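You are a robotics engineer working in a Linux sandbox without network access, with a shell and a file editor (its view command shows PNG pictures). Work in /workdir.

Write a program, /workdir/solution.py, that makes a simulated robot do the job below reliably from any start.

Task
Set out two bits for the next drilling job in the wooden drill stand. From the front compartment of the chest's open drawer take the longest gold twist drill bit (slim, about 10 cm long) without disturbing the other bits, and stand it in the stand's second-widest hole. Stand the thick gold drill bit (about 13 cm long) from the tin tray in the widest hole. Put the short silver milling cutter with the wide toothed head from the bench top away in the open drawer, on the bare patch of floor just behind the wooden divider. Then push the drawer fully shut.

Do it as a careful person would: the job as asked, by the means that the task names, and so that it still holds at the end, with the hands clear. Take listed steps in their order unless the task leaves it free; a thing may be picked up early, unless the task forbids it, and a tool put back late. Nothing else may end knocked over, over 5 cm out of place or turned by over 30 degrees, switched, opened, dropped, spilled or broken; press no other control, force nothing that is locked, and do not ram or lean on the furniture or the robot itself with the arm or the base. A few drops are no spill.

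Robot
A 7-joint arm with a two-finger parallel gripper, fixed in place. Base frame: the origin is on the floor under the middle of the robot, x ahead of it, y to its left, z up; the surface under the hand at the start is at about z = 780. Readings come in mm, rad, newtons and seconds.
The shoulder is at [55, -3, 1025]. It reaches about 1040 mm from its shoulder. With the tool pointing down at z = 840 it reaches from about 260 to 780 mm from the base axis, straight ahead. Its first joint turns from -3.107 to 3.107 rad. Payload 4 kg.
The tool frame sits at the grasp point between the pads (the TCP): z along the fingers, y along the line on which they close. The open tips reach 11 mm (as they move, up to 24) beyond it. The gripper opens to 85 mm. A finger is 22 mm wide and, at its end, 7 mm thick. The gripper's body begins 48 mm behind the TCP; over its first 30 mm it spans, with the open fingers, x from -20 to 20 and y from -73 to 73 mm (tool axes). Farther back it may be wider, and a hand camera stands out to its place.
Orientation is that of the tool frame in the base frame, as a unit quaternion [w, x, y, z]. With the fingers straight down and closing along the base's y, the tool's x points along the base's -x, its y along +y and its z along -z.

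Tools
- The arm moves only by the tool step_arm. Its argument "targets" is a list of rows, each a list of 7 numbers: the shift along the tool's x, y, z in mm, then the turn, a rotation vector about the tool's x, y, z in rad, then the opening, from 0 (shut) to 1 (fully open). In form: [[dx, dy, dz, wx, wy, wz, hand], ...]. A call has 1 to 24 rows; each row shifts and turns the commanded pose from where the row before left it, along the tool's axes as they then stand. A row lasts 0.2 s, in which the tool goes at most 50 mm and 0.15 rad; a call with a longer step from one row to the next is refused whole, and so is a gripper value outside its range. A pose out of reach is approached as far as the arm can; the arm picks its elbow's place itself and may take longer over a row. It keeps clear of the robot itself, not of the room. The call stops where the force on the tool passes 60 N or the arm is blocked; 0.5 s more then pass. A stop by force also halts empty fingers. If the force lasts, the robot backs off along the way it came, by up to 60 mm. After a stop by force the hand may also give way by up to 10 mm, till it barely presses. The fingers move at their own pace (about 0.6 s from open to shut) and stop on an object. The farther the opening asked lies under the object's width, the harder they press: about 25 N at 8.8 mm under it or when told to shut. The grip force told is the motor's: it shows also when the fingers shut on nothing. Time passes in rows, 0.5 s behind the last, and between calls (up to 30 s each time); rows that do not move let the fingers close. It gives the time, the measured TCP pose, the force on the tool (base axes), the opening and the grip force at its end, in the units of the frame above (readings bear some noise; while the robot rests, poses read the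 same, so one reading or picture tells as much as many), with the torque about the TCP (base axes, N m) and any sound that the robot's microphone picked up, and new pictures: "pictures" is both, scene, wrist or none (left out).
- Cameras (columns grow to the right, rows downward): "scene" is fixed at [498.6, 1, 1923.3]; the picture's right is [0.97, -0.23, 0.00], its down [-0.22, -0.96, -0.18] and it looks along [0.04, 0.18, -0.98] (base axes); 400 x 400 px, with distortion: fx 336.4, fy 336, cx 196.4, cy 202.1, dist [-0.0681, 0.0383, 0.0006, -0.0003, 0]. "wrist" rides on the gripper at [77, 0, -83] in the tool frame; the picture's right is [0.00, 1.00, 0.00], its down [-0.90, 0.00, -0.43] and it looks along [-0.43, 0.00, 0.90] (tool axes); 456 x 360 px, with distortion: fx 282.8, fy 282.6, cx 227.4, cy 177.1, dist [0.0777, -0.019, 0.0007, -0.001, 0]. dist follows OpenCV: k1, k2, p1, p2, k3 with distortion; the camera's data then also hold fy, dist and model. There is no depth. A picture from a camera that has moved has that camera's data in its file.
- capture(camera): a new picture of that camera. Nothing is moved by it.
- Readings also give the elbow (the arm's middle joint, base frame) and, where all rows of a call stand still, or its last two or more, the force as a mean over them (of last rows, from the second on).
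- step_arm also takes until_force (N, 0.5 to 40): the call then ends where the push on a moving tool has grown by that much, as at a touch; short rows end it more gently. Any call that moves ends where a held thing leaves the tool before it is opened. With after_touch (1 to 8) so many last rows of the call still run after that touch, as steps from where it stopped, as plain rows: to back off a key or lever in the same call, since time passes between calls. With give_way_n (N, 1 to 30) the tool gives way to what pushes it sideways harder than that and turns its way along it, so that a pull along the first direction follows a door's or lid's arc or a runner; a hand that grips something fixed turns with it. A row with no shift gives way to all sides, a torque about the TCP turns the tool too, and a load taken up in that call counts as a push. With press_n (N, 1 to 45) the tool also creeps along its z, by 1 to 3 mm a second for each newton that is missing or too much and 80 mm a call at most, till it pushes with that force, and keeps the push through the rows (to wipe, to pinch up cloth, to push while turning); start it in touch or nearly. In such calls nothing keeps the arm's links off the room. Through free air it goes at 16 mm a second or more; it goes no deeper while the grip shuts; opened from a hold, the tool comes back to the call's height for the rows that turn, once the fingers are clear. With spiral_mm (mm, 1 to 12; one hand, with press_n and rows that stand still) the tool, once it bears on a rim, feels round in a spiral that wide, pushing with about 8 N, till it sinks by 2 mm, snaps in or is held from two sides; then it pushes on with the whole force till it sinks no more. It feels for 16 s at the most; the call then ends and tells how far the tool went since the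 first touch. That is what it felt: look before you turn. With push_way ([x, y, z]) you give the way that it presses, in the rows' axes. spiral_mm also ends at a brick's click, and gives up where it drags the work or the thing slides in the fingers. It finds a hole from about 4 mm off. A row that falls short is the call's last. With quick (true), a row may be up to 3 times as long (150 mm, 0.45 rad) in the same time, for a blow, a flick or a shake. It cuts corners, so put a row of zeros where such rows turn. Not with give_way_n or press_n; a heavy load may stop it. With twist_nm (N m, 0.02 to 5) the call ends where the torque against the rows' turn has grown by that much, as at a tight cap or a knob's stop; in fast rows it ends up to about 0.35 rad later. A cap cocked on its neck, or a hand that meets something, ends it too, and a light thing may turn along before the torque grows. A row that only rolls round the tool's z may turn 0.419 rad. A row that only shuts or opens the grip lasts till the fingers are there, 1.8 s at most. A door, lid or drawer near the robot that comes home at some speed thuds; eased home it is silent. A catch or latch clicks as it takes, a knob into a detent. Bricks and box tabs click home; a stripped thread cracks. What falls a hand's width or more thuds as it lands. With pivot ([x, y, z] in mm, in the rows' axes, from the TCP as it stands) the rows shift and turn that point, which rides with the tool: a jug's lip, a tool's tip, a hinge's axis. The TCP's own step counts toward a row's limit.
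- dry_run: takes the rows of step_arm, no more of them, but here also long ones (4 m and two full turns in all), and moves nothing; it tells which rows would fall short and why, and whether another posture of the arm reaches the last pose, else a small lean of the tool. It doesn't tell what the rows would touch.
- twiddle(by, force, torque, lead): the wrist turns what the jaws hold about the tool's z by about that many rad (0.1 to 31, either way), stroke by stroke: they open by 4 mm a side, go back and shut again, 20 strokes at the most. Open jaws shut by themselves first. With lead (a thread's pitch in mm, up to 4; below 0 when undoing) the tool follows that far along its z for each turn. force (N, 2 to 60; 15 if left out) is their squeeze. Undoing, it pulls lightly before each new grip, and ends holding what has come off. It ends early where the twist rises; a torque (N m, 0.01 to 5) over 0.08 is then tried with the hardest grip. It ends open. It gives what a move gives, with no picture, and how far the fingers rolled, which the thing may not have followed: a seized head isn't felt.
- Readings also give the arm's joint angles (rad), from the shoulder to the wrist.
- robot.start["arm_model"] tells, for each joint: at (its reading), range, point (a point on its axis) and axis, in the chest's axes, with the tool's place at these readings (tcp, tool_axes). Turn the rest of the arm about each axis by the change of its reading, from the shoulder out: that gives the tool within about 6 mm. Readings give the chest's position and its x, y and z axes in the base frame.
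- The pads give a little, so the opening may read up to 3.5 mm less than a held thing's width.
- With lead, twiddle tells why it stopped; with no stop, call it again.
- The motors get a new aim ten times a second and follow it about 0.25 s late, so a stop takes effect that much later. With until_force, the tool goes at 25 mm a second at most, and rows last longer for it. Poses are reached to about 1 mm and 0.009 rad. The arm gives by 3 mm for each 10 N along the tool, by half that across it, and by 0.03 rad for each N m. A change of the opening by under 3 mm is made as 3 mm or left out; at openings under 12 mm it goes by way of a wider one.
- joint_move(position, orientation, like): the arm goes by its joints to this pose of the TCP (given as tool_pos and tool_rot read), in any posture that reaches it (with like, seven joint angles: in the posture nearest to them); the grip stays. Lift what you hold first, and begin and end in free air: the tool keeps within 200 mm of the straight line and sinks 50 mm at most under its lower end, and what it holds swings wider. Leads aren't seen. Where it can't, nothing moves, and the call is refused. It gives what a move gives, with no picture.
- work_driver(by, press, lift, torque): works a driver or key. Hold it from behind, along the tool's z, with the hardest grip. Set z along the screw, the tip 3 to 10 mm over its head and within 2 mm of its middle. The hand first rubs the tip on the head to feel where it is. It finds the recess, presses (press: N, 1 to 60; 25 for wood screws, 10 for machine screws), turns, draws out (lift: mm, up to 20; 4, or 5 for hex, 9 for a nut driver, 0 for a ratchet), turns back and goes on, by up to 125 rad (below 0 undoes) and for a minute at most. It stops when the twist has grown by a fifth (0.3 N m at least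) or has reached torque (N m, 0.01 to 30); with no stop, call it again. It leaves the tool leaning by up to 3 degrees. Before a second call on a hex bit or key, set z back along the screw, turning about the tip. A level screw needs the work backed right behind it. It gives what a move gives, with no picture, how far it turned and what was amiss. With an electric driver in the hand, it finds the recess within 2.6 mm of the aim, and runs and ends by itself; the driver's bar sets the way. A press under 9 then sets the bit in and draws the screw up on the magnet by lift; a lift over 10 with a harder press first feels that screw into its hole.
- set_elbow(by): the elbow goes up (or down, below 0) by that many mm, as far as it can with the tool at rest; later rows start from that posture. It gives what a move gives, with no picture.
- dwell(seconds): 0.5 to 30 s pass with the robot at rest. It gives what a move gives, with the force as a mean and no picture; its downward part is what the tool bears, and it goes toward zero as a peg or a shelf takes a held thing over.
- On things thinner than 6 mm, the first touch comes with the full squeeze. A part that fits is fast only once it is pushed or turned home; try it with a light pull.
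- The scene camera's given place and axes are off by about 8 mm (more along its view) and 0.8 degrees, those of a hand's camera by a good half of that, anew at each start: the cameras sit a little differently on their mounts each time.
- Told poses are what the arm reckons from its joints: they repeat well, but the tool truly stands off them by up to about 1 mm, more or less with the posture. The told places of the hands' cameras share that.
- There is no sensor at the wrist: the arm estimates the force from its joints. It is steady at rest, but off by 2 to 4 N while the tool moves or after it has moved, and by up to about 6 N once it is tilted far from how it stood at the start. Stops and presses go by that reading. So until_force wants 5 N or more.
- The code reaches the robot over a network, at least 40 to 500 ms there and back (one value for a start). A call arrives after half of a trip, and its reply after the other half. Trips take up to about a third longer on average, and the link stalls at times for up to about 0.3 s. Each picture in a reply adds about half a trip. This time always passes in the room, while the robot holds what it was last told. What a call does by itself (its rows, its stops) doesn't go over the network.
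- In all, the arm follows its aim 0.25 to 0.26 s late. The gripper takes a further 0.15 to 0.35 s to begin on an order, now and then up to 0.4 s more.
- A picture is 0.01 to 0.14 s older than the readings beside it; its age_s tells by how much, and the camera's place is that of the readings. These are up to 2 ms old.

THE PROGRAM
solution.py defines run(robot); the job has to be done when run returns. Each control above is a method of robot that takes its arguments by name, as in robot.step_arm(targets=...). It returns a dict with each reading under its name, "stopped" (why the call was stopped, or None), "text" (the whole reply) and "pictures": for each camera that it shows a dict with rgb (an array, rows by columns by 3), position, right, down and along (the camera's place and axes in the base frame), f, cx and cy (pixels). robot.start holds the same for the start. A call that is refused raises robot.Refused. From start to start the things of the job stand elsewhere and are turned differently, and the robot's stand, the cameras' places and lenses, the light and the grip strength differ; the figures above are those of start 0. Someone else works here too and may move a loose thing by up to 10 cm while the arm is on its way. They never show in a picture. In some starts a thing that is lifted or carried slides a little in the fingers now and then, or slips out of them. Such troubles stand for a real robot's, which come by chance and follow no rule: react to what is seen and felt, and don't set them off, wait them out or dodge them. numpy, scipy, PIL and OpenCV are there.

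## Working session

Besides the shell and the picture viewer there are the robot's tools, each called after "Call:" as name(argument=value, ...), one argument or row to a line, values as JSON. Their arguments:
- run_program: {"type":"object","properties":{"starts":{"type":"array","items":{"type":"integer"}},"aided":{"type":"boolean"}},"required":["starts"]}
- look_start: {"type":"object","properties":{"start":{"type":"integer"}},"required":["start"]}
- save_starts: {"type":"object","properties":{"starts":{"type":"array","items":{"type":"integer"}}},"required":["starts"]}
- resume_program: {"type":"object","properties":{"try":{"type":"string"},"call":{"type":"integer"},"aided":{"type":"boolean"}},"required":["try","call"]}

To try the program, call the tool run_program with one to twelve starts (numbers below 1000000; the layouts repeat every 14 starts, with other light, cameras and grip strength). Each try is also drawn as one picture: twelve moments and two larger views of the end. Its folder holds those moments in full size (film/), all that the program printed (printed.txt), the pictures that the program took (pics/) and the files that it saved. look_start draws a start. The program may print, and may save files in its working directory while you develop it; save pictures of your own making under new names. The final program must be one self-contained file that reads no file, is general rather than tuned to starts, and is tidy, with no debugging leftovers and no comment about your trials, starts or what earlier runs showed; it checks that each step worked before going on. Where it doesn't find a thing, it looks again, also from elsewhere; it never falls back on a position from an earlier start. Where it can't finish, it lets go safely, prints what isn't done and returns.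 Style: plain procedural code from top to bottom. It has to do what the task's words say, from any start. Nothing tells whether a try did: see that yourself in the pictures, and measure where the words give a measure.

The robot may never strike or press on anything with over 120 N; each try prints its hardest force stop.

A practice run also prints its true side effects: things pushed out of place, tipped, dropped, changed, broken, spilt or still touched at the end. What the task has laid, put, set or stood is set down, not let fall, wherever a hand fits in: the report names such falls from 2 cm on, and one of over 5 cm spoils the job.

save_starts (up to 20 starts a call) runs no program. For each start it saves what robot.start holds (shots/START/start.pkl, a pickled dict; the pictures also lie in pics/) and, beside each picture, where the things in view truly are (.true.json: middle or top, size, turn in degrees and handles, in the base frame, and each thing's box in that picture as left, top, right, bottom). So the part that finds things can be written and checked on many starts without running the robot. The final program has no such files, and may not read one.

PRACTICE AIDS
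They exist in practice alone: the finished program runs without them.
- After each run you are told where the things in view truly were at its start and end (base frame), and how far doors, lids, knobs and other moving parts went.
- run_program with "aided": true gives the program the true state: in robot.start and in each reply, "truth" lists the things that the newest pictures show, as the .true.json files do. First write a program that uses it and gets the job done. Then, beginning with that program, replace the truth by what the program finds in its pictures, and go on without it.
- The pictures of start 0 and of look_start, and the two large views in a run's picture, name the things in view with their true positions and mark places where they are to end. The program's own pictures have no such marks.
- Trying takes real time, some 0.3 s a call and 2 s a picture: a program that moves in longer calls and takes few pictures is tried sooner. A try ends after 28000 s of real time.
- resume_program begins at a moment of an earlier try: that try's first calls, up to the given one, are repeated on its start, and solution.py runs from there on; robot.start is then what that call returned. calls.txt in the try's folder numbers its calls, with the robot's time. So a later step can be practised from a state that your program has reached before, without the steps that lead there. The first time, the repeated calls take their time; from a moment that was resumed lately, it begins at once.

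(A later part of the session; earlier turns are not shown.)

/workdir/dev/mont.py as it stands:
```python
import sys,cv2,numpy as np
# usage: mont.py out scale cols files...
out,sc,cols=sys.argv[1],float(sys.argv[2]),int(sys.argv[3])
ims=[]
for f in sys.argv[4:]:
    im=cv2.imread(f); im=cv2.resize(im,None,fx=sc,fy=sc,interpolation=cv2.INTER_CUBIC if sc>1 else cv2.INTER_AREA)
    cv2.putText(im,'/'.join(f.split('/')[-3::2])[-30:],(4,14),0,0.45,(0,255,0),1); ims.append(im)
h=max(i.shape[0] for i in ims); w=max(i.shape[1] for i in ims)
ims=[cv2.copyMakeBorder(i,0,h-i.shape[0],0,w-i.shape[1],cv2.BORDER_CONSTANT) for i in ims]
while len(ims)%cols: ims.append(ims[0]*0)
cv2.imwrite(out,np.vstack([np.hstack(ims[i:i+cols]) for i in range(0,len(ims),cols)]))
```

Call:
run_program(
  starts=[31500,31501,31502,31503,31504,31505,31506,31507,31508,31509,31510,31511],
)

```text
start 31500: the program ran to its end; ended at 329 s after 137 calls; force stops 0; side effects: none; picture: runs/066_start31500/film.png
truly, at the start (base frame, mm): 6.8 mm twist drill bit middle [556.0, 261.0, 1015.0], turned -42.0 degrees; 8 mm hole of the drill stand top [402.0, 415.0, 790.0], turned -77.0 degrees; used 10 mm twist drill bit middle [584.0, -112.0, 789.0], turned -84.0 degrees; 10 mm hole of the drill stand top [408.0, 385.0, 790.0], turned -77.0 degrees; T-slot mill middle [337.0, 145.0, 788.0], turned -55.0 degrees; drill drawer middle [639.0, 200.0, 1051.0], slid to 232.0 (shut 0.0, open 285.0); 9 mm twist drill bit middle [573.0, 289.0, 1015.0], turned -22.0 degrees; 5.5 mm twist drill bit middle [570.0, 279.0, 1008.0], turned 9.0 degrees; 4.5 mm twist drill bit middle [568.0, 316.0, 1007.0], turned 1.0 degrees; roughing end mill middle [688.0, 229.0, 1010.0], turned 1.0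 degrees; roughing end mill middle [692.0, 251.0, 1010.0], turned 1.0 degrees; reamer middle [700.0, 241.0, 1009.0], turned -179.0 degrees; 8 mm twist drill bit middle [731.0, 217.0, 1046.0], turned -71.0 degrees; 3-8 mm drill case middle [752.0, 235.0, 1046.0], turned -71.0 degrees; 5 mm twist drill bit middle [750.0, 240.0, 1045.0], turned -71.0 degrees; rusty lathe tool bit middle [697.0, 105.0, 1009.0], turned -3.0 degrees
truly, at the end (base frame, mm): 6.8 mm twist drill bit middle [405.0, 420.0, 837.0], turned 153.0 degrees; 8 mm hole of the drill stand top [406.0, 420.0, 790.0], turned -76.0 degrees; used 10 mm twist drill bit middle [414.0, 390.0, 856.0], turned -80.0 degrees; 10 mm hole of the drill stand top [414.0, 391.0, 790.0], turned -76.0 degrees; drill drawer middle [871.0, 200.0, 1051.0], slid to 0.0 (shut 0.0, open 285.0); hand tool drawer middle [871.0, 200.0, 1198.0], slid to 0.0 (shut 0.0, open 285.0); ear defenders middle [900.0, 200.0, 1346.0], turned -75.0 degrees; odds and ends drawer middle [869.0, 200.0, 874.0], slid to 0.0 (shut 0.0, open 285.0); centre punch middle [600.0, 70.0, 785.0], turned -22.0 degrees; left eye shield middle [754.0, -173.0, 995.0], turned to -0.0 degrees (shut 0.0, open 95.0); digital caliper middle [619.0, 495.0, 784.0], turned -90.0 degrees
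truly, parts that move: drill drawer slides from 0 (shut) to 285 (open) mm: 232 at the start, -0 to 232 on the way, 0 at the end; caliper slider slides from 0 (shut) to 140 (open) mm: 0 at the start, 0 to 0 on the way, 0 at the end; 3-8 mm drill case lid turns from 0 (shut) to 150 (open) degrees: -0 at the start, -0 to -0 on the way, -0 at the end; hand tool drawer slides from 0 (shut) to 285 (open) mm: 0 at the start, 0 to 0 on the way, 0 at the end; left eye shield turns from 0 (shut) to 95 (open) degrees: -0 at the start, -0 to -0 on the way, -0 at the end; left tool rest slides from 0 (shut) to 14 (open) mm: 0 at the start, 0 to 0 on the way, 0 at the end; left tool rest knob turns from 0 (shut) to 90 (open) degrees: 0 at the start, 0 to 0 on the way, 0 at the end; grinder switch turns from -7 (shut) to 7 (open) degrees: -7 at the start, -7 to -7 on the way, -7 at the end
Done.

start 31501: the program ran to its end; ended at 278 s after 128 calls; force stops 0; side effects: none; picture: runs/066_start31501/film.png
truly, at the start (base frame, mm): 6.8 mm twist drill bit middle [556.0, 311.0, 1015.0], turned -42.0 degrees; 8 mm hole of the drill stand top [380.0, 525.0, 790.0], turned 53.0 degrees; used 10 mm twist drill bit middle [584.0, -62.0, 789.0], turned -84.0 degrees; 10 mm hole of the drill stand top [398.0, 549.0, 790.0], turned 53.0 degrees; T-slot mill middle [371.0, 196.0, 788.0], turned 75.0 degrees; drill drawer back compartment top [672.0, 222.0, 1005.0], turned -90.0 degrees; drill drawer middle [639.0, 250.0, 1051.0], slid to 232.0 (shut 0.0, open 285.0); corner rounding mill middle [568.0, 259.0, 1012.0], turned 11.0 degrees; stub drill bit middle [560.0, 212.0, 1013.0], turned 7.0 degrees; spotting drill middle [548.0, 176.0, 1009.0], turned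 4.0 degrees; 4 mm twist drill bit middle [326.0, 453.0, 827.0], turned -128.0 degrees; end mill middle [580.0, 275.0, 1010.0], turned 10.0 degrees; 5 mm twist drill bit middle [344.0, 477.0, 833.0], turned 1.0 degrees; spotting drill middle [567.0, 187.0, 1009.0], turned -1.0 degrees; reamer middle [585.0, 238.0, 1007.0], turned 13.0 degrees; reamer middle [586.0, 235.0, 1007.0], turned 13.0 degrees
truly, at the end (base frame, mm): 6.8 mm twist drill bit middle [382.0, 532.0, 837.0], turned 144.0 degrees; 8 mm hole of the drill stand top [383.0, 532.0, 790.0], turned 54.0 degrees; used 10 mm twist drill bit middle [401.0, 556.0, 856.0], turned 58.0 degrees; 10 mm hole of the drill stand top [401.0, 556.0, 790.0], turned 54.0 degrees; drill drawer middle [871.0, 250.0, 1051.0], slid to 0.0 (shut 0.0, open 285.0); hand tool drawer middle [871.0, 250.0, 1198.0], slid to 0.0 (shut 0.0, open 285.0); ear defenders middle [900.0, 250.0, 1346.0], turned -75.0 degrees; odds and ends drawer middle [869.0, 250.0, 874.0], slid to 0.0 (shut 0.0, open 285.0); centre punch middle [600.0, 120.0, 785.0], turned -22.0 degrees; left eye shield middle [754.0, -123.0, 995.0], turned to -0.0 degrees (shut 0.0, open 95.0); digital caliper middle [620.0, 545.0, 784.0], turned -90.0 degrees
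truly, parts that move: drill drawer slides from 0 (shut) to 285 (open) mm: 232 at the start, -0 to 232 on the way, 0 at the end; caliper slider slides from 0 (shut) to 140 (open) mm: 0 at the start, 0 to 0 on the way, 0 at the end; parts scale tare button slides from 0 (shut) to 2 (open) mm: -0 at the start, -0 to -0 on the way, -0 at the end; left eye shield turns from 0 (shut) to 95 (open) degrees: -0 at the start, -0 to -0 on the way, -0 at the end; left tool rest slides from 0 (shut) to 14 (open) mm: 0 at the start, 0 to 0 on the way, 0 at the end; hand tool drawer slides from 0 (shut) to 285 (open) mm: 0 at the start, 0 to 0 on the way, 0 at the end; odds and ends drawer slides from 0 (shut) to 285 (open) mm: 0 at the start, 0 to 0 on the way, 0 at the end
Done.

start 31502: the program ran to its end; ended at 260 s after 121 calls; force stops 0; side effects: none; picture: runs/066_start31502/film.png
truly, at the start (base frame, mm): 6.8 mm twist drill bit middle [556.0, 261.0, 1015.0], turned -42.0 degrees; 8 mm hole of the drill stand top [355.0, 482.0, 790.0], turned 128.0 degrees; used 10 mm twist drill bit middle [584.0, -112.0, 789.0], turned -84.0 degrees; 10 mm hole of the drill stand top [336.0, 505.0, 790.0], turned 128.0 degrees; T-slot mill middle [412.0, 132.0, 788.0], turned 137.0 degrees; drill drawer middle [639.0, 200.0, 1051.0], slid to 232.0 (shut 0.0, open 285.0); 3.5 mm twist drill bit middle [566.0, 250.0, 1007.0], turned 11.0 degrees; 3.5 mm twist drill bit middle [566.0, 265.0, 1007.0], turned 10.0 degrees; 9 mm twist drill bit middle [573.0, 289.0, 1015.0], turned -22.0 degrees; 5.5 mm twist drill bit middle [568.0, 284.0, 1008.0], turned 9.0 degrees; 5.5 mm twist drill bit middle [570.0, 279.0, 1008.0], turned 9.0 degrees; end mill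 middle [580.0, 225.0, 1010.0], turned 10.0 degrees; 5.5 mm twist drill bit middle [569.0, 300.0, 1008.0], turned 4.0 degrees; 4.5 mm twist drill bit middle [568.0, 316.0, 1007.0], turned 1.0 degrees; centre drill middle [597.0, 260.0, 1010.0], turned 11.0 degrees; roughing end mill middle [688.0, 229.0, 1010.0], turned 1.0 degrees
truly, at the end (base frame, mm): 6.8 mm twist drill bit middle [356.0, 489.0, 837.0], turned 37.0 degrees; 8 mm hole of the drill stand top [355.0, 488.0, 790.0], turned 126.0 degrees; used 10 mm twist drill bit middle [337.0, 513.0, 856.0], turned 122.0 degrees; 10 mm hole of the drill stand top [337.0, 513.0, 790.0], turned 126.0 degrees; drill drawer middle [871.0, 200.0, 1051.0], slid to 0.0 (shut 0.0, open 285.0); hand tool drawer middle [871.0, 200.0, 1198.0], slid to 0.0 (shut 0.0, open 285.0); ear defenders middle [900.0, 200.0, 1346.0], turned -75.0 degrees; odds and ends drawer middle [869.0, 200.0, 874.0], slid to 0.0 (shut 0.0, open 285.0); centre punch middle [600.0, 70.0, 785.0], turned -22.0 degrees; left eye shield middle [754.0, -173.0, 995.0], turned to -0.0 degrees (shut 0.0, open 95.0); digital caliper middle [619.0, 495.0, 784.0], turned -90.0 degrees
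truly, parts that move: drill drawer slides from 0 (shut) to 285 (open) mm: 232 at the start, -0 to 232 on the way, 0 at the end; parts scale tare button slides from 0 (shut) to 2 (open) mm: -0 at the start, -0 to -0 on the way, -0 at the end; caliper slider slides from 0 (shut) to 140 (open) mm: 0 at the start, 0 to 0 on the way, 0 at the end; left eye shield turns from 0 (shut) to 95 (open) degrees: -0 at the start, -0 to -0 on the way, -0 at the end; left tool rest slides from 0 (shut) to 14 (open) mm: 0 at the start, 0 to 0 on the way, 0 at the end; left tool rest knob turns from 0 (shut) to 90 (open) degrees: 0 at the start, 0 to 0 on the way, 0 at the end; grinder switch turns from -7 (shut) to 7 (open) degrees: -7 at the start, -7 to -7 on the way, -7 at the end; 3-8 mm drill case lid turns from 0 (shut) to 150 (open) degrees: -0 at the start, -0 to -0 on the way, -0 at the end
Done.

start 31503: the program ran to its end; ended at 314 s after 128 calls; force stops 0; side effects: none; picture: runs/066_start31503/film.png
truly, at the start (base frame, mm): 8 mm hole of the drill stand top [380.0, 470.0, 790.0], turned -90.0 degrees; used 10 mm twist drill bit middle [584.0, -62.0, 789.0], turned -84.0 degrees; 10 mm hole of the drill stand top [380.0, 440.0, 790.0], turned -90.0 degrees; T-slot mill middle [395.0, 179.0, 788.0], turned 60.0 degrees; drill drawer back compartment top [672.0, 222.0, 1005.0], turned -90.0 degrees; drill drawer middle [639.0, 250.0, 1051.0], slid to 232.0 (shut 0.0, open 285.0); stub drill bit middle [560.0, 212.0, 1013.0], turned 7.0 degrees; spotting drill middle [567.0, 187.0, 1009.0], turned -1.0 degrees; centre drill middle [586.0, 196.0, 1008.0], turned 2.0 degrees; corner rounding mill middle [568.0, 259.0, 1012.0], turned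 11.0 degrees; thread tap middle [592.0, 165.0, 1007.0], turned 9.0 degrees; centre drill middle [599.0, 150.0, 1007.0], turned 5.0 degrees; countersink middle [598.0, 137.0, 1008.0], turned -1.0 degrees; countersink middle [600.0, 175.0, 1007.0], turned 7.0 degrees; wooden cap middle [618.0, 162.0, 1017.0], turned 34.0 degrees; end mill middle [580.0, 275.0, 1010.0], turned 10.0 degrees
truly, at the end (base frame, mm): 6.8 mm twist drill bit middle [382.0, 472.0, 837.0], turned 138.0 degrees; 8 mm hole of the drill stand top [383.0, 471.0, 790.0], turned -89.0 degrees; used 10 mm twist drill bit middle [384.0, 441.0, 856.0], turned -92.0 degrees; 10 mm hole of the drill stand top [384.0, 441.0, 790.0], turned -89.0 degrees; drill drawer middle [871.0, 250.0, 1051.0], slid to 0.0 (shut 0.0, open 285.0); hand tool drawer middle [871.0, 250.0, 1198.0], slid to 0.0 (shut 0.0, open 285.0); ear defenders middle [900.0, 250.0, 1346.0], turned -75.0 degrees; odds and ends drawer middle [869.0, 250.0, 874.0], slid to 0.0 (shut 0.0, open 285.0); centre punch middle [600.0, 120.0, 785.0], turned -22.0 degrees; left eye shield middle [754.0, -123.0, 995.0], turned to -0.0 degrees (shut 0.0, open 95.0); digital caliper middle [620.0, 545.0, 784.0], turned -90.0 degrees
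truly, parts that move: drill drawer slides from 0 (shut) to 285 (open) mm: 232 at the start, -0 to 232 on the way, 0 at the end; caliper slider slides from 0 (shut) to 140 (open) mm: 0 at the start, 0 to 0 on the way, 0 at the end; parts scale tare button slides from 0 (shut) to 2 (open) mm: -0 at the start, -0 to -0 on the way, -0 at the end; left eye shield turns from 0 (shut) to 95 (open) degrees: -0 at the start, -0 to -0 on the way, -0 at the end; left tool rest slides from 0 (shut) to 14 (open) mm: 0 at the start, 0 to 0 on the way, 0 at the end; hand tool drawer slides from 0 (shut) to 285 (open) mm: 0 at the start, 0 to 0 on the way, 0 at the end; odds and ends drawer slides from 0 (shut) to 285 (open) mm: 0 at the start, 0 to 0 on the way, 0 at the end
Done.

start 31504: the program ran to its end; ended at 275 s after 122 calls; force stops 0; side effects: none; picture: runs/066_start31504/film.png
truly, at the start (base frame, mm): 6.8 mm twist drill bit middle [556.0, 261.0, 1015.0], turned -42.0 degrees; 8 mm hole of the drill stand top [351.0, 463.0, 790.0], turned 173.0 degrees; used 10 mm twist drill bit middle [584.0, -112.0, 789.0], turned -84.0 degrees; 10 mm hole of the drill stand top [321.0, 467.0, 790.0], turned 173.0 degrees; T-slot mill middle [417.0, 162.0, 788.0], turned -113.0 degrees; drill drawer middle [639.0, 200.0, 1051.0], slid to 232.0 (shut 0.0, open 285.0); end mill middle [580.0, 225.0, 1010.0], turned 10.0 degrees; used 6.5 mm twist drill bit middle [522.0, -100.0, 787.0], turned -88.0 degrees; left eye shield middle [754.0, -173.0, 995.0], turned to -0.0 degrees (shut 0.0, open 95.0); 4 mm twist drill bit middle [536.0, -90.0, 786.0], turned -87.0 degrees
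truly, at the end (base frame, mm): 6.8 mm twist drill bit middle [351.0, 469.0, 837.0], turned 172.0 degrees; 8 mm hole of the drill stand top [353.0, 469.0, 790.0], turned 171.0 degrees; used 10 mm twist drill bit middle [323.0, 473.0, 856.0], turned 171.0 degrees; 10 mm hole of the drill stand top [323.0, 473.0, 790.0], turned 171.0 degrees; drill drawer middle [871.0, 200.0, 1051.0], slid to 0.0 (shut 0.0, open 285.0); hand tool drawer middle [871.0, 200.0, 1198.0], slid to 0.0 (shut 0.0, open 285.0); ear defenders middle [900.0, 200.0, 1346.0], turned -75.0 degrees; odds and ends drawer middle [869.0, 200.0, 874.0], slid to 0.0 (shut 0.0, open 285.0); centre punch middle [600.0, 70.0, 785.0], turned -22.0 degrees; left eye shield middle [754.0, -173.0, 995.0], turned to -0.0 degrees (shut 0.0, open 95.0); digital caliper middle [620.0, 495.0, 784.0], turned -90.0 degrees
truly, parts that move: drill drawer slides from 0 (shut) to 285 (open) mm: 232 at the start, -0 to 232 on the way, 0 at the end; left eye shield turns from 0 (shut) to 95 (open) degrees: -0 at the start, -0 to -0 on the way, -0 at the end; parts scale tare button slides from 0 (shut) to 2 (open) mm: -0 at the start, -0 to -0 on the way, -0 at the end; caliper slider slides from 0 (shut) to 140 (open) mm: 0 at the start, 0 to 0 on the way, 0 at the end; left tool rest slides from 0 (shut) to 14 (open) mm: 0 at the start, 0 to 0 on the way, 0 at the end; left tool rest knob turns from 0 (shut) to 90 (open) degrees: 0 at the start, 0 to 0 on the way, 0 at the end; hand tool drawer slides from 0 (shut) to 285 (open) mm: 0 at the start, 0 to 0 on the way, 0 at the end; odds and ends drawer slides from 0 (shut) to 285 (open) mm: 0 at the start, 0 to 0 on the way, 0 at the end
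Done.

start 31505: the program ran to its end; ended at 261 s after 126 calls; force stops 0; side effects: none; picture: runs/066_start31505/film.png
truly, at the start (base frame, mm): 6.8 mm twist drill bit middle [556.0, 311.0, 1015.0], turned -42.0 degrees; 8 mm hole of the drill stand top [367.0, 515.0, 790.0], turned 167.0 degrees; used 10 mm twist drill bit middle [584.0, -62.0, 789.0], turned -84.0 degrees; 10 mm hole of the drill stand top [338.0, 521.0, 790.0], turned 167.0 degrees; T-slot mill middle [355.0, 193.0, 788.0], turned -115.0 degrees; drill drawer middle [639.0, 250.0, 1051.0], slid to 232.0 (shut 0.0, open 285.0)
truly, at the end (base frame, mm): 6.8 mm twist drill bit middle [366.0, 515.0, 837.0], turned 168.0 degrees; 8 mm hole of the drill stand top [367.0, 514.0, 790.0], turned 167.0 degrees; used 10 mm twist drill bit middle [338.0, 521.0, 856.0], turned 167.0 degrees; 10 mm hole of the drill stand top [338.0, 521.0, 790.0], turned 167.0 degrees; drill drawer middle [871.0, 250.0, 1051.0], slid to 0.0 (shut 0.0, open 285.0); hand tool drawer middle [871.0, 250.0, 1198.0], slid to 0.0 (shut 0.0, open 285.0); ear defenders middle [900.0, 250.0, 1346.0], turned -75.0 degrees; odds and ends drawer middle [869.0, 250.0, 874.0], slid to 0.0 (shut 0.0, open 285.0); centre punch middle [600.0, 120.0, 785.0], turned -22.0 degrees; left eye shield middle [754.0, -123.0, 995.0], turned to -0.0 degrees (shut 0.0, open 95.0); digital caliper middle [620.0, 545.0, 784.0], turned -90.0 degrees
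truly, parts that move: drill drawer slides from 0 (shut) to 285 (open) mm: 232 at the start, -0 to 232 on the way, 0 at the end; caliper slider slides from 0 (shut) to 140 (open) mm: 0 at the start, 0 to 0 on the way, 0 at the end; left eye shield turns from 0 (shut) to 95 (open) degrees: -0 at the start, -0 to -0 on the way, -0 at the end; left tool rest slides from 0 (shut) to 14 (open) mm: 0 at the start, 0 to 0 on the way, 0 at the end; left tool rest knob turns from 0 (shut) to 90 (open) degrees: 0 at the start, 0 to 0 on the way, 0 at the end; parts scale tare button slides from 0 (shut) to 2 (open) mm: -0 at the start, -0 to -0 on the way, -0 at the end; hand tool drawer slides from 0 (shut) to 285 (open) mm: 0 at the start, 0 to 0 on the way, 0 at the end; odds and ends drawer slides from 0 (shut) to 285 (open) mm: 0 at the start, 0 to 0 on the way, 0 at the end
Done.

start 31506: the program ran to its end; ended at 281 s after 123 calls; force stops 0; side effects: none; picture: runs/066_start31506/film.png
truly, at the start (base frame, mm): 6.8 mm twist drill bit middle [556.0, 211.0, 1015.0], turned -42.0 degrees; 8 mm hole of the drill stand top [360.0, 418.0, 790.0], turned 169.0 degrees; used 10 mm twist drill bit middle [584.0, -162.0, 789.0], turned -84.0 degrees; 10 mm hole of the drill stand top [330.0, 423.0, 790.0], turned 169.0 degrees; T-slot mill middle [409.0, 100.0, 788.0], turned 100.0 degrees; drill drawer middle [639.0, 150.0, 1051.0], slid to 232.0 (shut 0.0, open 285.0); 3.5 mm twist drill bit middle [566.0, 200.0, 1007.0], turned 11.0 degrees; used 6.5 mm twist drill bit middle [522.0, -150.0, 787.0], turned -88.0 degrees
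truly, at the end (base frame, mm): 6.8 mm twist drill bit middle [362.0, 424.0, 837.0], turned 80.0 degrees; 8 mm hole of the drill stand top [362.0, 423.0, 790.0], turned 167.0 degrees; used 10 mm twist drill bit middle [332.0, 430.0, 856.0], turned 163.0 degrees; 10 mm hole of the drill stand top [332.0, 430.0, 790.0], turned 167.0 degrees; drill drawer middle [871.0, 150.0, 1051.0], slid to 0.0 (shut 0.0, open 285.0); hand tool drawer middle [871.0, 150.0, 1198.0], slid to 0.0 (shut 0.0, open 285.0); ear defenders middle [900.0, 150.0, 1346.0], turned -75.0 degrees; odds and ends drawer middle [869.0, 150.0, 874.0], slid to 0.0 (shut 0.0, open 285.0); centre punch middle [600.0, 20.0, 785.0], turned -22.0 degrees; left eye shield middle [754.0, -223.0, 995.0], turned to -0.0 degrees (shut 0.0, open 95.0); digital caliper middle [620.0, 445.0, 784.0], turned -90.0 degrees
truly, parts that move: drill drawer slides from 0 (shut) to 285 (open) mm: 232 at the start, -0 to 232 on the way, 0 at the end; parts scale tare button slides from 0 (shut) to 2 (open) mm: -0 at the start, -0 to -0 on the way, -0 at the end; caliper slider slides from 0 (shut) to 140 (open) mm: 0 at the start, 0 to 0 on the way, 0 at the end; left eye shield turns from 0 (shut) to 95 (open) degrees: -0 at the start, -0 to -0 on the way, -0 at the end; left tool rest slides from 0 (shut) to 14 (open) mm: 0 at the start, 0 to 0 on the way, 0 at the end; left tool rest knob turns from 0 (shut) to 90 (open) degrees: 0 at the start, 0 to 0 on the way, 0 at the end; grinding wheels turns from 0 (shut) to 360 (open) degrees: 0 at the start, 0 to 0 on the way, 0 at the end; 3-8 mm drill case lid turns from 0 (shut) to 150 (open) degrees: -0 at the start, -0 to -0 on the way, -0 at the end
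Done.

start 31507: the program ran to its end; ended at 285 s after 126 calls; force stops 0; side effects: none; picture: runs/066_start31507/film.png
truly, at the start (base frame, mm): 6.8 mm twist drill bit middle [556.0, 211.0, 1015.0], turned -42.0 degrees; 8 mm hole of the drill stand top [368.0, 350.0, 790.0], turned -90.0 degrees; used 10 mm twist drill bit middle [584.0, -162.0, 789.0], turned -84.0 degrees; 10 mm hole of the drill stand top [368.0, 320.0, 790.0], turned -90.0 degrees; T-slot mill middle [309.0, 73.0, 788.0], turned 85.0 degrees; drill drawer middle [639.0, 150.0, 1051.0], slid to 232.0 (shut 0.0, open 285.0); 4.5 mm twist drill bit middle [568.0, 266.0, 1007.0], turned 1.0 degrees; 9 mm twist drill bit middle [573.0, 239.0, 1015.0], turned -22.0 degrees; 3 mm twist drill bit middle [555.0, 183.0, 1006.0], turned 11.0 degrees; 5.5 mm twist drill bit middle [569.0, 250.0, 1008.0], turned 4.0 degrees; 5.5 mm twist drill bit middle [568.0, 234.0, 1008.0], turned 9.0 degrees; 3.5 mm twist drill bit middle [566.0, 215.0, 1007.0], turned 10.0 degrees; 5.5 mm twist drill bit middle [570.0, 228.0, 1008.0], turned 9.0 degrees; 3.5 mm twist drill bit middle [570.0, 219.0, 1007.0], turned 9.0 degrees; 3.5 mm twist drill bit middle [566.0, 200.0, 1007.0], turned 11.0 degrees; corner rounding mill middle [568.0, 159.0, 1012.0], turned 11.0 degrees
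truly, at the end (base frame, mm): used 10 mm twist drill bit middle [370.0, 320.0, 856.0], turned -85.0 degrees; 10 mm hole of the drill stand top [370.0, 320.0, 790.0], turned -90.0 degrees; drill drawer middle [871.0, 150.0, 1051.0], slid to 0.0 (shut 0.0, open 285.0); hand tool drawer middle [871.0, 150.0, 1198.0], slid to 0.0 (shut 0.0, open 285.0); ear defenders middle [900.0, 150.0, 1346.0], turned -75.0 degrees; odds and ends drawer middle [869.0, 150.0, 874.0], slid to 0.0 (shut 0.0, open 285.0); centre punch middle [600.0, 20.0, 785.0], turned -22.0 degrees; left eye shield middle [754.0, -223.0, 995.0], turned to -0.0 degrees (shut 0.0, open 95.0); digital caliper middle [620.0, 445.0, 784.0], turned -90.0 degrees
truly, parts that move: drill drawer slides from 0 (shut) to 285 (open) mm: 232 at the start, -0 to 232 on the way, 0 at the end; caliper slider slides from 0 (shut) to 140 (open) mm: 0 at the start, 0 to 0 on the way, 0 at the end; left eye shield turns from 0 (shut) to 95 (open) degrees: -0 at the start, -0 to -0 on the way, -0 at the end; left tool rest slides from 0 (shut) to 14 (open) mm: 0 at the start, 0 to 0 on the way, 0 at the end; left tool rest knob turns from 0 (shut) to 90 (open) degrees: 0 at the start, 0 to 0 on the way, 0 at the end; 3-7 mm drill case lid turns from 0 (shut) to 150 (open) degrees: -0 at the start, -0 to -0 on the way, -0 at the end; 3-8 mm drill case lid turns from 0 (shut) to 150 (open) degrees: -0 at the start, -0 to -0 on the way, -0 at the end; hand tool drawer slides from 0 (shut) to 285 (open) mm: 0 at the start, 0 to 0 on the way, 0 at the end
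Done.

start 31508: the program ran to its end; ended at 325 s after 142 calls; force stops 0; side effects: none; picture: runs/066_start31508/film.png
truly, at the start (base frame, mm): 6.8 mm twist drill bit middle [606.0, 211.0, 1015.0], turned -42.0 degrees; 8 mm hole of the drill stand top [418.0, 384.0, 790.0], turned -150.0 degrees; used 10 mm twist drill bit middle [634.0, -162.0, 789.0], turned -84.0 degrees; 10 mm hole of the drill stand top [392.0, 369.0, 790.0], turned -150.0 degrees; T-slot mill middle [422.0, 94.0, 788.0], turned 25.0 degrees; drill drawer back compartment top [722.0, 122.0, 1005.0], turned -90.0 degrees; drill drawer middle [689.0, 150.0, 1051.0], slid to 232.0 (shut 0.0, open 285.0); stub drill bit middle [610.0, 112.0, 1013.0], turned 7.0 degrees; spotting drill middle [617.0, 87.0, 1009.0], turned -1.0 degrees; thread tap middle [643.0, 55.0, 1007.0], turned 9.0 degrees; thread tap middle [642.0, 65.0, 1007.0], turned 9.0 degrees; countersink middle [648.0, 37.0, 1008.0], turned -1.0 degrees; centre drill middle [636.0, 96.0, 1008.0], turned 2.0 degrees; centre drill middle [649.0, 49.0, 1007.0], turned 5.0 degrees; countersink middle [648.0, 61.0, 1007.0], turned 9.0 degrees; countersink middle [650.0, 75.0, 1007.0], turned 7.0 degrees
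truly, at the end (base frame, mm): 6.8 mm twist drill bit middle [422.0, 391.0, 837.0], turned 32.0 degrees; 8 mm hole of the drill stand top [421.0, 390.0, 790.0], turned -152.0 degrees; used 10 mm twist drill bit middle [395.0, 376.0, 856.0], turned 143.0 degrees; 10 mm hole of the drill stand top [395.0, 376.0, 790.0], turned -152.0 degrees; drill drawer middle [921.0, 150.0, 1051.0], slid to 0.0 (shut 0.0, open 285.0); hand tool drawer middle [921.0, 150.0, 1198.0], slid to 0.0 (shut 0.0, open 285.0); ear defenders middle [950.0, 150.0, 1346.0], turned -75.0 degrees; odds and ends drawer middle [919.0, 150.0, 874.0], slid to 0.0 (shut 0.0, open 285.0); centre punch middle [650.0, 20.0, 785.0], turned -22.0 degrees; left eye shield middle [804.0, -223.0, 995.0], turned to -0.0 degrees (shut 0.0, open 95.0); digital caliper middle [670.0, 445.0, 784.0], turned -90.0 degrees
truly, parts that move: drill drawer slides from 0 (shut) to 285 (open) mm: 232 at the start, -0 to 232 on the way, 0 at the end; parts scale tare button slides from 0 (shut) to 2 (open) mm: -0 at the start, -0 to -0 on the way, -0 at the end; caliper slider slides from 0 (shut) to 140 (open) mm: 0 at the start, 0 to 0 on the way, 0 at the end; left eye shield turns from 0 (shut) to 95 (open) degrees: -0 at the start, -0 to -0 on the way, -0 at the end; left tool rest slides from 0 (shut) to 14 (open) mm: 0 at the start, 0 to 0 on the way, 0 at the end; hand tool drawer slides from 0 (shut) to 285 (open) mm: 0 at the start, 0 to 0 on the way, 0 at the end; odds and ends drawer slides from 0 (shut) to 285 (open) mm: 0 at the start, 0 to 0 on the way, 0 at the end
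Done.

start 31509: the program ran to its end; ended at 275 s after 123 calls; force stops 0; side effects: none; picture: runs/066_start31509/film.png
truly, at the start (base frame, mm): 6.8 mm twist drill bit middle [556.0, 311.0, 1015.0], turned -42.0 degrees; 8 mm hole of the drill stand top [398.0, 528.0, 790.0], turned 73.0 degrees; used 10 mm twist drill bit middle [584.0, -62.0, 789.0], turned -84.0 degrees; 10 mm hole of the drill stand top [407.0, 556.0, 790.0], turned 73.0 degrees; T-slot mill middle [393.0, 190.0, 788.0], turned -23.0 degrees; drill drawer back compartment top [672.0, 222.0, 1005.0], turned -90.0 degrees; drill drawer middle [639.0, 250.0, 1051.0], slid to 232.0 (shut 0.0, open 285.0); stub drill bit middle [560.0, 212.0, 1013.0], turned 7.0 degrees; spotting drill middle [567.0, 187.0, 1009.0], turned -1.0 degrees; corner rounding mill middle [568.0, 259.0, 1012.0], turned 11.0 degrees; centre drill middle [586.0, 196.0, 1008.0], turned 2.0 degrees; end mill middle [580.0, 275.0, 1010.0], turned 10.0 degrees; thread tap middle [592.0, 165.0, 1007.0], turned 9.0 degrees; countersink middle [598.0, 161.0, 1007.0], turned 9.0 degrees; countersink middle [600.0, 175.0, 1007.0], turned 7.0 degrees; centre drill middle [599.0, 150.0, 1007.0], turned 5.0 degrees
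truly, at the end (base frame, mm): 6.8 mm twist drill bit middle [395.0, 528.0, 837.0], turned 171.0 degrees; 8 mm hole of the drill stand top [397.0, 527.0, 790.0], turned 73.0 degrees; used 10 mm twist drill bit middle [406.0, 556.0, 856.0], turned 78.0 degrees; 10 mm hole of the drill stand top [406.0, 556.0, 790.0], turned 73.0 degrees; drill drawer middle [871.0, 250.0, 1051.0], slid to 0.0 (shut 0.0, open 285.0); hand tool drawer middle [871.0, 250.0, 1198.0], slid to 0.0 (shut 0.0, open 285.0); ear defenders middle [900.0, 250.0, 1346.0], turned -75.0 degrees; odds and ends drawer middle [869.0, 250.0, 874.0], slid to 0.0 (shut 0.0, open 285.0); centre punch middle [600.0, 120.0, 785.0], turned -22.0 degrees; left eye shield middle [754.0, -123.0, 995.0], turned to -0.0 degrees (shut 0.0, open 95.0); digital caliper middle [620.0, 545.0, 784.0], turned -90.0 degrees
truly, parts that move: drill drawer slides from 0 (shut) to 285 (open) mm: 232 at the start, -0 to 232 on the way, 0 at the end; caliper slider slides from 0 (shut) to 140 (open) mm: 0 at the start, 0 to 0 on the way, 0 at the end; parts scale tare button slides from 0 (shut) to 2 (open) mm: -0 at the start, -0 to -0 on the way, -0 at the end; left eye shield turns from 0 (shut) to 95 (open) degrees: -0 at the start, -0 to -0 on the way, -0 at the end; left tool rest slides from 0 (shut) to 14 (open) mm: 0 at the start, 0 to 0 on the way, 0 at the end; hand tool drawer slides from 0 (shut) to 285 (open) mm: 0 at the start, 0 to 0 on the way, 0 at the end; odds and ends drawer slides from 0 (shut) to 285 (open) mm: 0 at the start, 0 to 0 on the way, 0 at the end
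Done.

start 31510: the program ran to its end; ended at 298 s after 124 calls; force stops 0; side effects: none; picture: runs/066_start31510/film.png
truly, at the start (base frame, mm): 6.8 mm twist drill bit middle [556.0, 161.0, 1015.0], turned -42.0 degrees; 8 mm hole of the drill stand top [380.0, 320.0, 790.0], turned -90.0 degrees; used 10 mm twist drill bit middle [584.0, -212.0, 789.0], turned -84.0 degrees; 10 mm hole of the drill stand top [380.0, 290.0, 790.0], turned -90.0 degrees; T-slot mill middle [348.0, 51.0, 788.0], turned -97.0 degrees; drill drawer middle [639.0, 100.0, 1051.0], slid to 232.0 (shut 0.0, open 285.0); 9 mm twist drill bit middle [573.0, 189.0, 1015.0], turned -22.0 degrees; 3.5 mm twist drill bit middle [566.0, 165.0, 1007.0], turned 10.0 degrees; 3.5 mm twist drill bit middle [566.0, 150.0, 1007.0], turned 11.0 degrees; 5.5 mm twist drill bit middle [570.0, 178.0, 1008.0], turned 9.0 degrees; 5.5 mm twist drill bit middle [569.0, 200.0, 1008.0], turned 4.0 degrees; 4.5 mm twist drill bit middle [568.0, 216.0, 1007.0], turned 1.0 degrees; corner rounding mill middle [568.0, 109.0, 1012.0], turned 11.0 degrees; end mill middle [580.0, 125.0, 1010.0], turned 10.0 degrees; centre drill middle [597.0, 160.0, 1010.0], turned 11.0 degrees; roughing end mill middle [688.0, 129.0, 1010.0], turned 1.0 degrees
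truly, at the end (base frame, mm): 8 mm hole of the drill stand top [379.0, 315.0, 790.0], turned -90.0 degrees; used 10 mm twist drill bit middle [378.0, 285.0, 856.0], turned -94.0 degrees; 10 mm hole of the drill stand top [378.0, 285.0, 790.0], turned -90.0 degrees; drill drawer middle [871.0, 100.0, 1051.0], slid to 0.0 (shut 0.0, open 285.0); hand tool drawer middle [871.0, 100.0, 1198.0], slid to 0.0 (shut 0.0, open 285.0); ear defenders middle [900.0, 100.0, 1346.0], turned -75.0 degrees; odds and ends drawer middle [869.0, 100.0, 874.0], slid to 0.0 (shut 0.0, open 285.0); centre punch middle [600.0, -30.0, 785.0], turned -22.0 degrees; left eye shield middle [754.0, -273.0, 995.0], turned to -0.0 degrees (shut 0.0, open 95.0); digital caliper middle [620.0, 395.0, 784.0], turned -90.0 degrees
truly, parts that move: drill drawer slides from 0 (shut) to 285 (open) mm: 232 at the start, -0 to 232 on the way, 0 at the end; parts scale tare button slides from 0 (shut) to 2 (open) mm: -0 at the start, -0 to -0 on the way, -0 at the end; caliper slider slides from 0 (shut) to 140 (open) mm: 0 at the start, 0 to 0 on the way, 0 at the end; 3-8 mm drill case lid turns from 0 (shut) to 150 (open) degrees: -0 at the start, -0 to -0 on the way, -0 at the end; left eye shield turns from 0 (shut) to 95 (open) degrees: -0 at the start, -0 to -0 on the way, -0 at the end; left tool rest slides from 0 (shut) to 14 (open) mm: 0 at the start, 0 to 0 on the way, 0 at the end; left tool rest knob turns from 0 (shut) to 90 (open) degrees: 0 at the start, 0 to 0 on the way, 0 at the end; grinder switch turns from -7 (shut) to 7 (open) degrees: -7 at the start, -7 to -7 on the way, -7 at the end
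Done.

start 31511: the program ran to its end; ended at 286 s after 125 calls; force stops 0; side effects: none; picture: runs/066_start31511/film.png
truly, at the start (base frame, mm): 6.8 mm twist drill bit middle [606.0, 211.0, 1015.0], turned -42.0 degrees; 8 mm hole of the drill stand top [430.0, 370.0, 790.0], turned -90.0 degrees; used 10 mm twist drill bit middle [634.0, -162.0, 789.0], turned -84.0 degrees; 10 mm hole of the drill stand top [430.0, 340.0, 790.0], turned -90.0 degrees; T-slot mill middle [480.0, 85.0, 788.0], turned -121.0 degrees; drill drawer middle [689.0, 150.0, 1051.0], slid to 232.0 (shut 0.0, open 285.0)
truly, at the end (base frame, mm): 8 mm hole of the drill stand top [432.0, 371.0, 790.0], turned -89.0 degrees; used 10 mm twist drill bit middle [432.0, 341.0, 856.0], turned -90.0 degrees; 10 mm hole of the drill stand top [432.0, 341.0, 790.0], turned -89.0 degrees; drill drawer middle [921.0, 150.0, 1051.0], slid to 0.0 (shut 0.0, open 285.0); hand tool drawer middle [921.0, 150.0, 1198.0], slid to 0.0 (shut 0.0, open 285.0); ear defenders middle [950.0, 150.0, 1346.0], turned -75.0 degrees; odds and ends drawer middle [919.0, 150.0, 874.0], slid to 0.0 (shut 0.0, open 285.0); centre punch middle [650.0, 20.0, 785.0], turned -22.0 degrees; left eye shield middle [804.0, -223.0, 995.0], turned to -0.0 degrees (shut 0.0, open 95.0); digital caliper middle [670.0, 445.0, 784.0], turned -90.0 degrees
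truly, parts that move: drill drawer slides from 0 (shut) to 285 (open) mm: 232 at the start, -0 to 232 on the way, 0 at the end; parts scale tare button slides from 0 (shut) to 2 (open) mm: -0 at the start, -0 to -0 on the way, -0 at the end; caliper slider slides from 0 (shut) to 140 (open) mm: 0 at the start, 0 to 0 on the way, 0 at the end; left eye shield turns from 0 (shut) to 95 (open) degrees: -0 at the start, -0 to -0 on the way, -0 at the end; left tool rest slides from 0 (shut) to 14 (open) mm: 0 at the start, 0 to 0 on the way, 0 at the end; left tool rest knob turns from 0 (shut) to 90 (open) degrees: 0 at the start, 0 to 0 on the way, 0 at the end; grinder switch turns from -7 (shut) to 7 (open) degrees: -7 at the start, -7 to -7 on the way, -7 at the end; 3-8 mm drill case lid turns from 0 (shut) to 150 (open) degrees: -0 at the start, -0 to -0 on the way, -0 at the end
Done.
```

```bash
cd /workdir; for r in runs/066_start*; do echo "$r: $(cat $r/printed.txt | tr '\n' '|')  $(ls $r/pics/*_wrist.png | wc -l)"; done; python3 dev/mont.py dev/tmp.png 0.85 4 $(for r in runs/066_start*; do ls $r/pics/*_wrist.png | tail -1; done); ls runs/066_start31507/pics | tail -20; ls runs/066_start31507/film
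```

```text
runs/066_start31500: Done.|  30
runs/066_start31501: Done.|  28
runs/066_start31502: Done.|  28
runs/066_start31503: Done.|  28
runs/066_start31504: Done.|  28
runs/066_start31505: Done.|  28
runs/066_start31506: Done.|  28
runs/066_start31507: Done.|  28
runs/066_start31508: Done.|  30
runs/066_start31509: Done.|  28
runs/066_start31510: Done.|  28
runs/066_start31511: Done.|  28
081_wrist.json
081_wrist.png
093_wrist.json
093_wrist.png
099_wrist.json
099_wrist.png
102_wrist.json
102_wrist.png
107_wrist.json
107_wrist.png
118_wrist.json
118_wrist.png
123_wrist.json
123_wrist.png
127_wrist.json
127_wrist.png
129_wrist.json
129_wrist.png
148_wrist.json
148_wrist.png
00_0s.png
01_21s.png
02_40s.png
03_58s.png
04_77s.png
05_94s.png
06_110s.png
07_132s.png
08_173s.png
09_205s.png
10_241s.png
11_285s.png
```

View /workdir/dev/tmp.png

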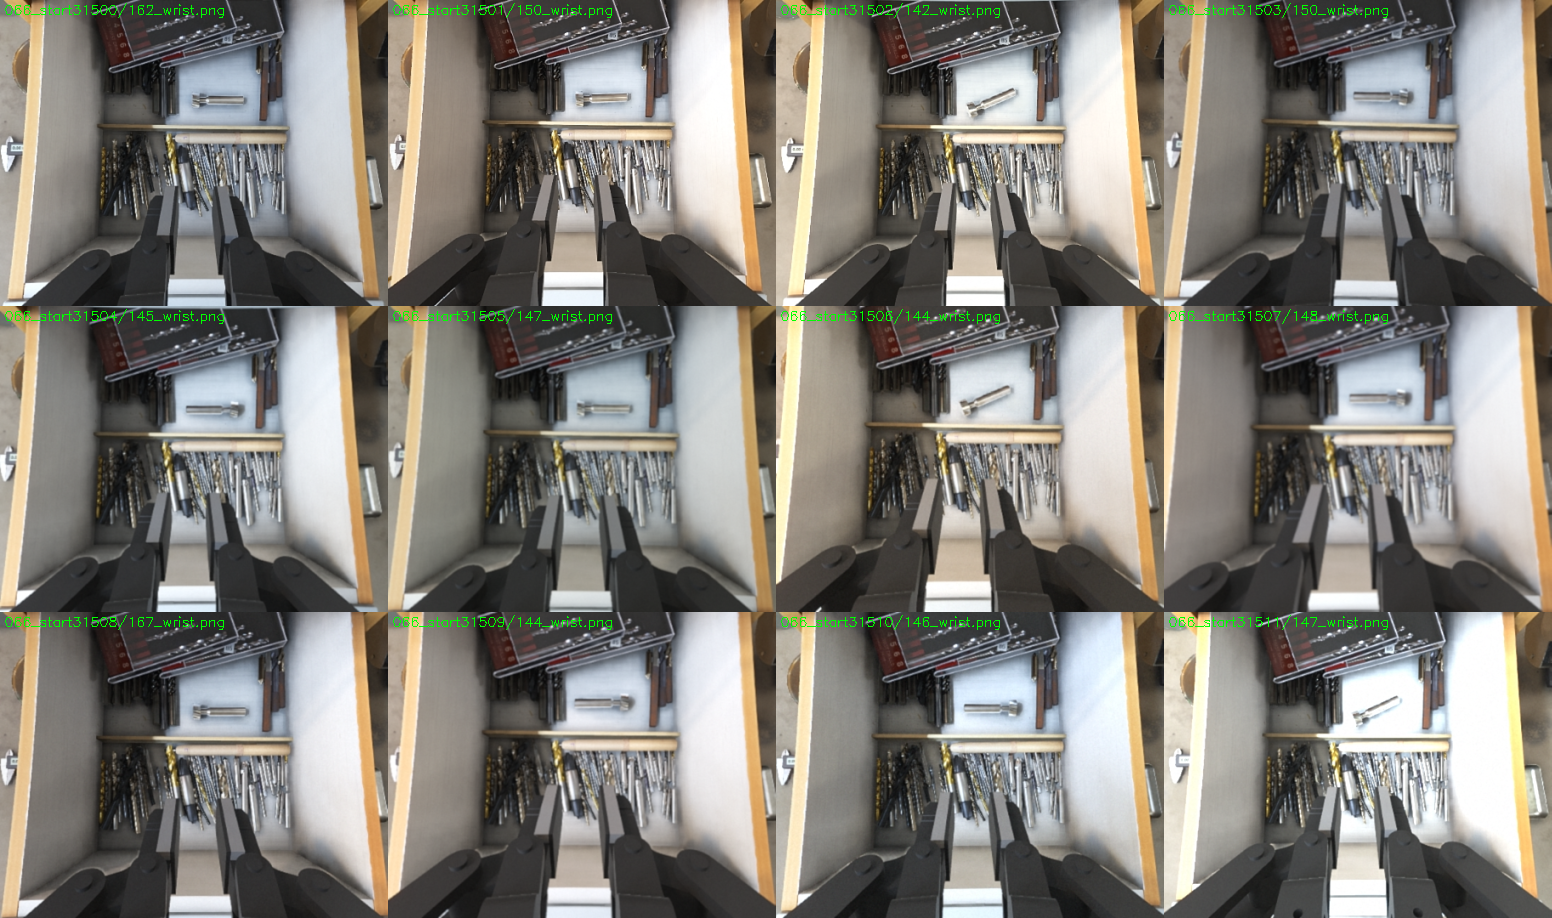

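```bash
cd /workdir; python3 dev/mont.py dev/tmp.png 0.85 4 $(for s in 31507 31510 31511; do ls runs/066_start$s/pics/*_wrist.png | tail -7 | head -3; ls runs/066_start$s/film/11_*; done); python3 - <<'E'
from PIL import Image
print(Image.open('/workdir/runs/066_start31510/film.png').size)
E
```

```text
(1280, 1000)
```

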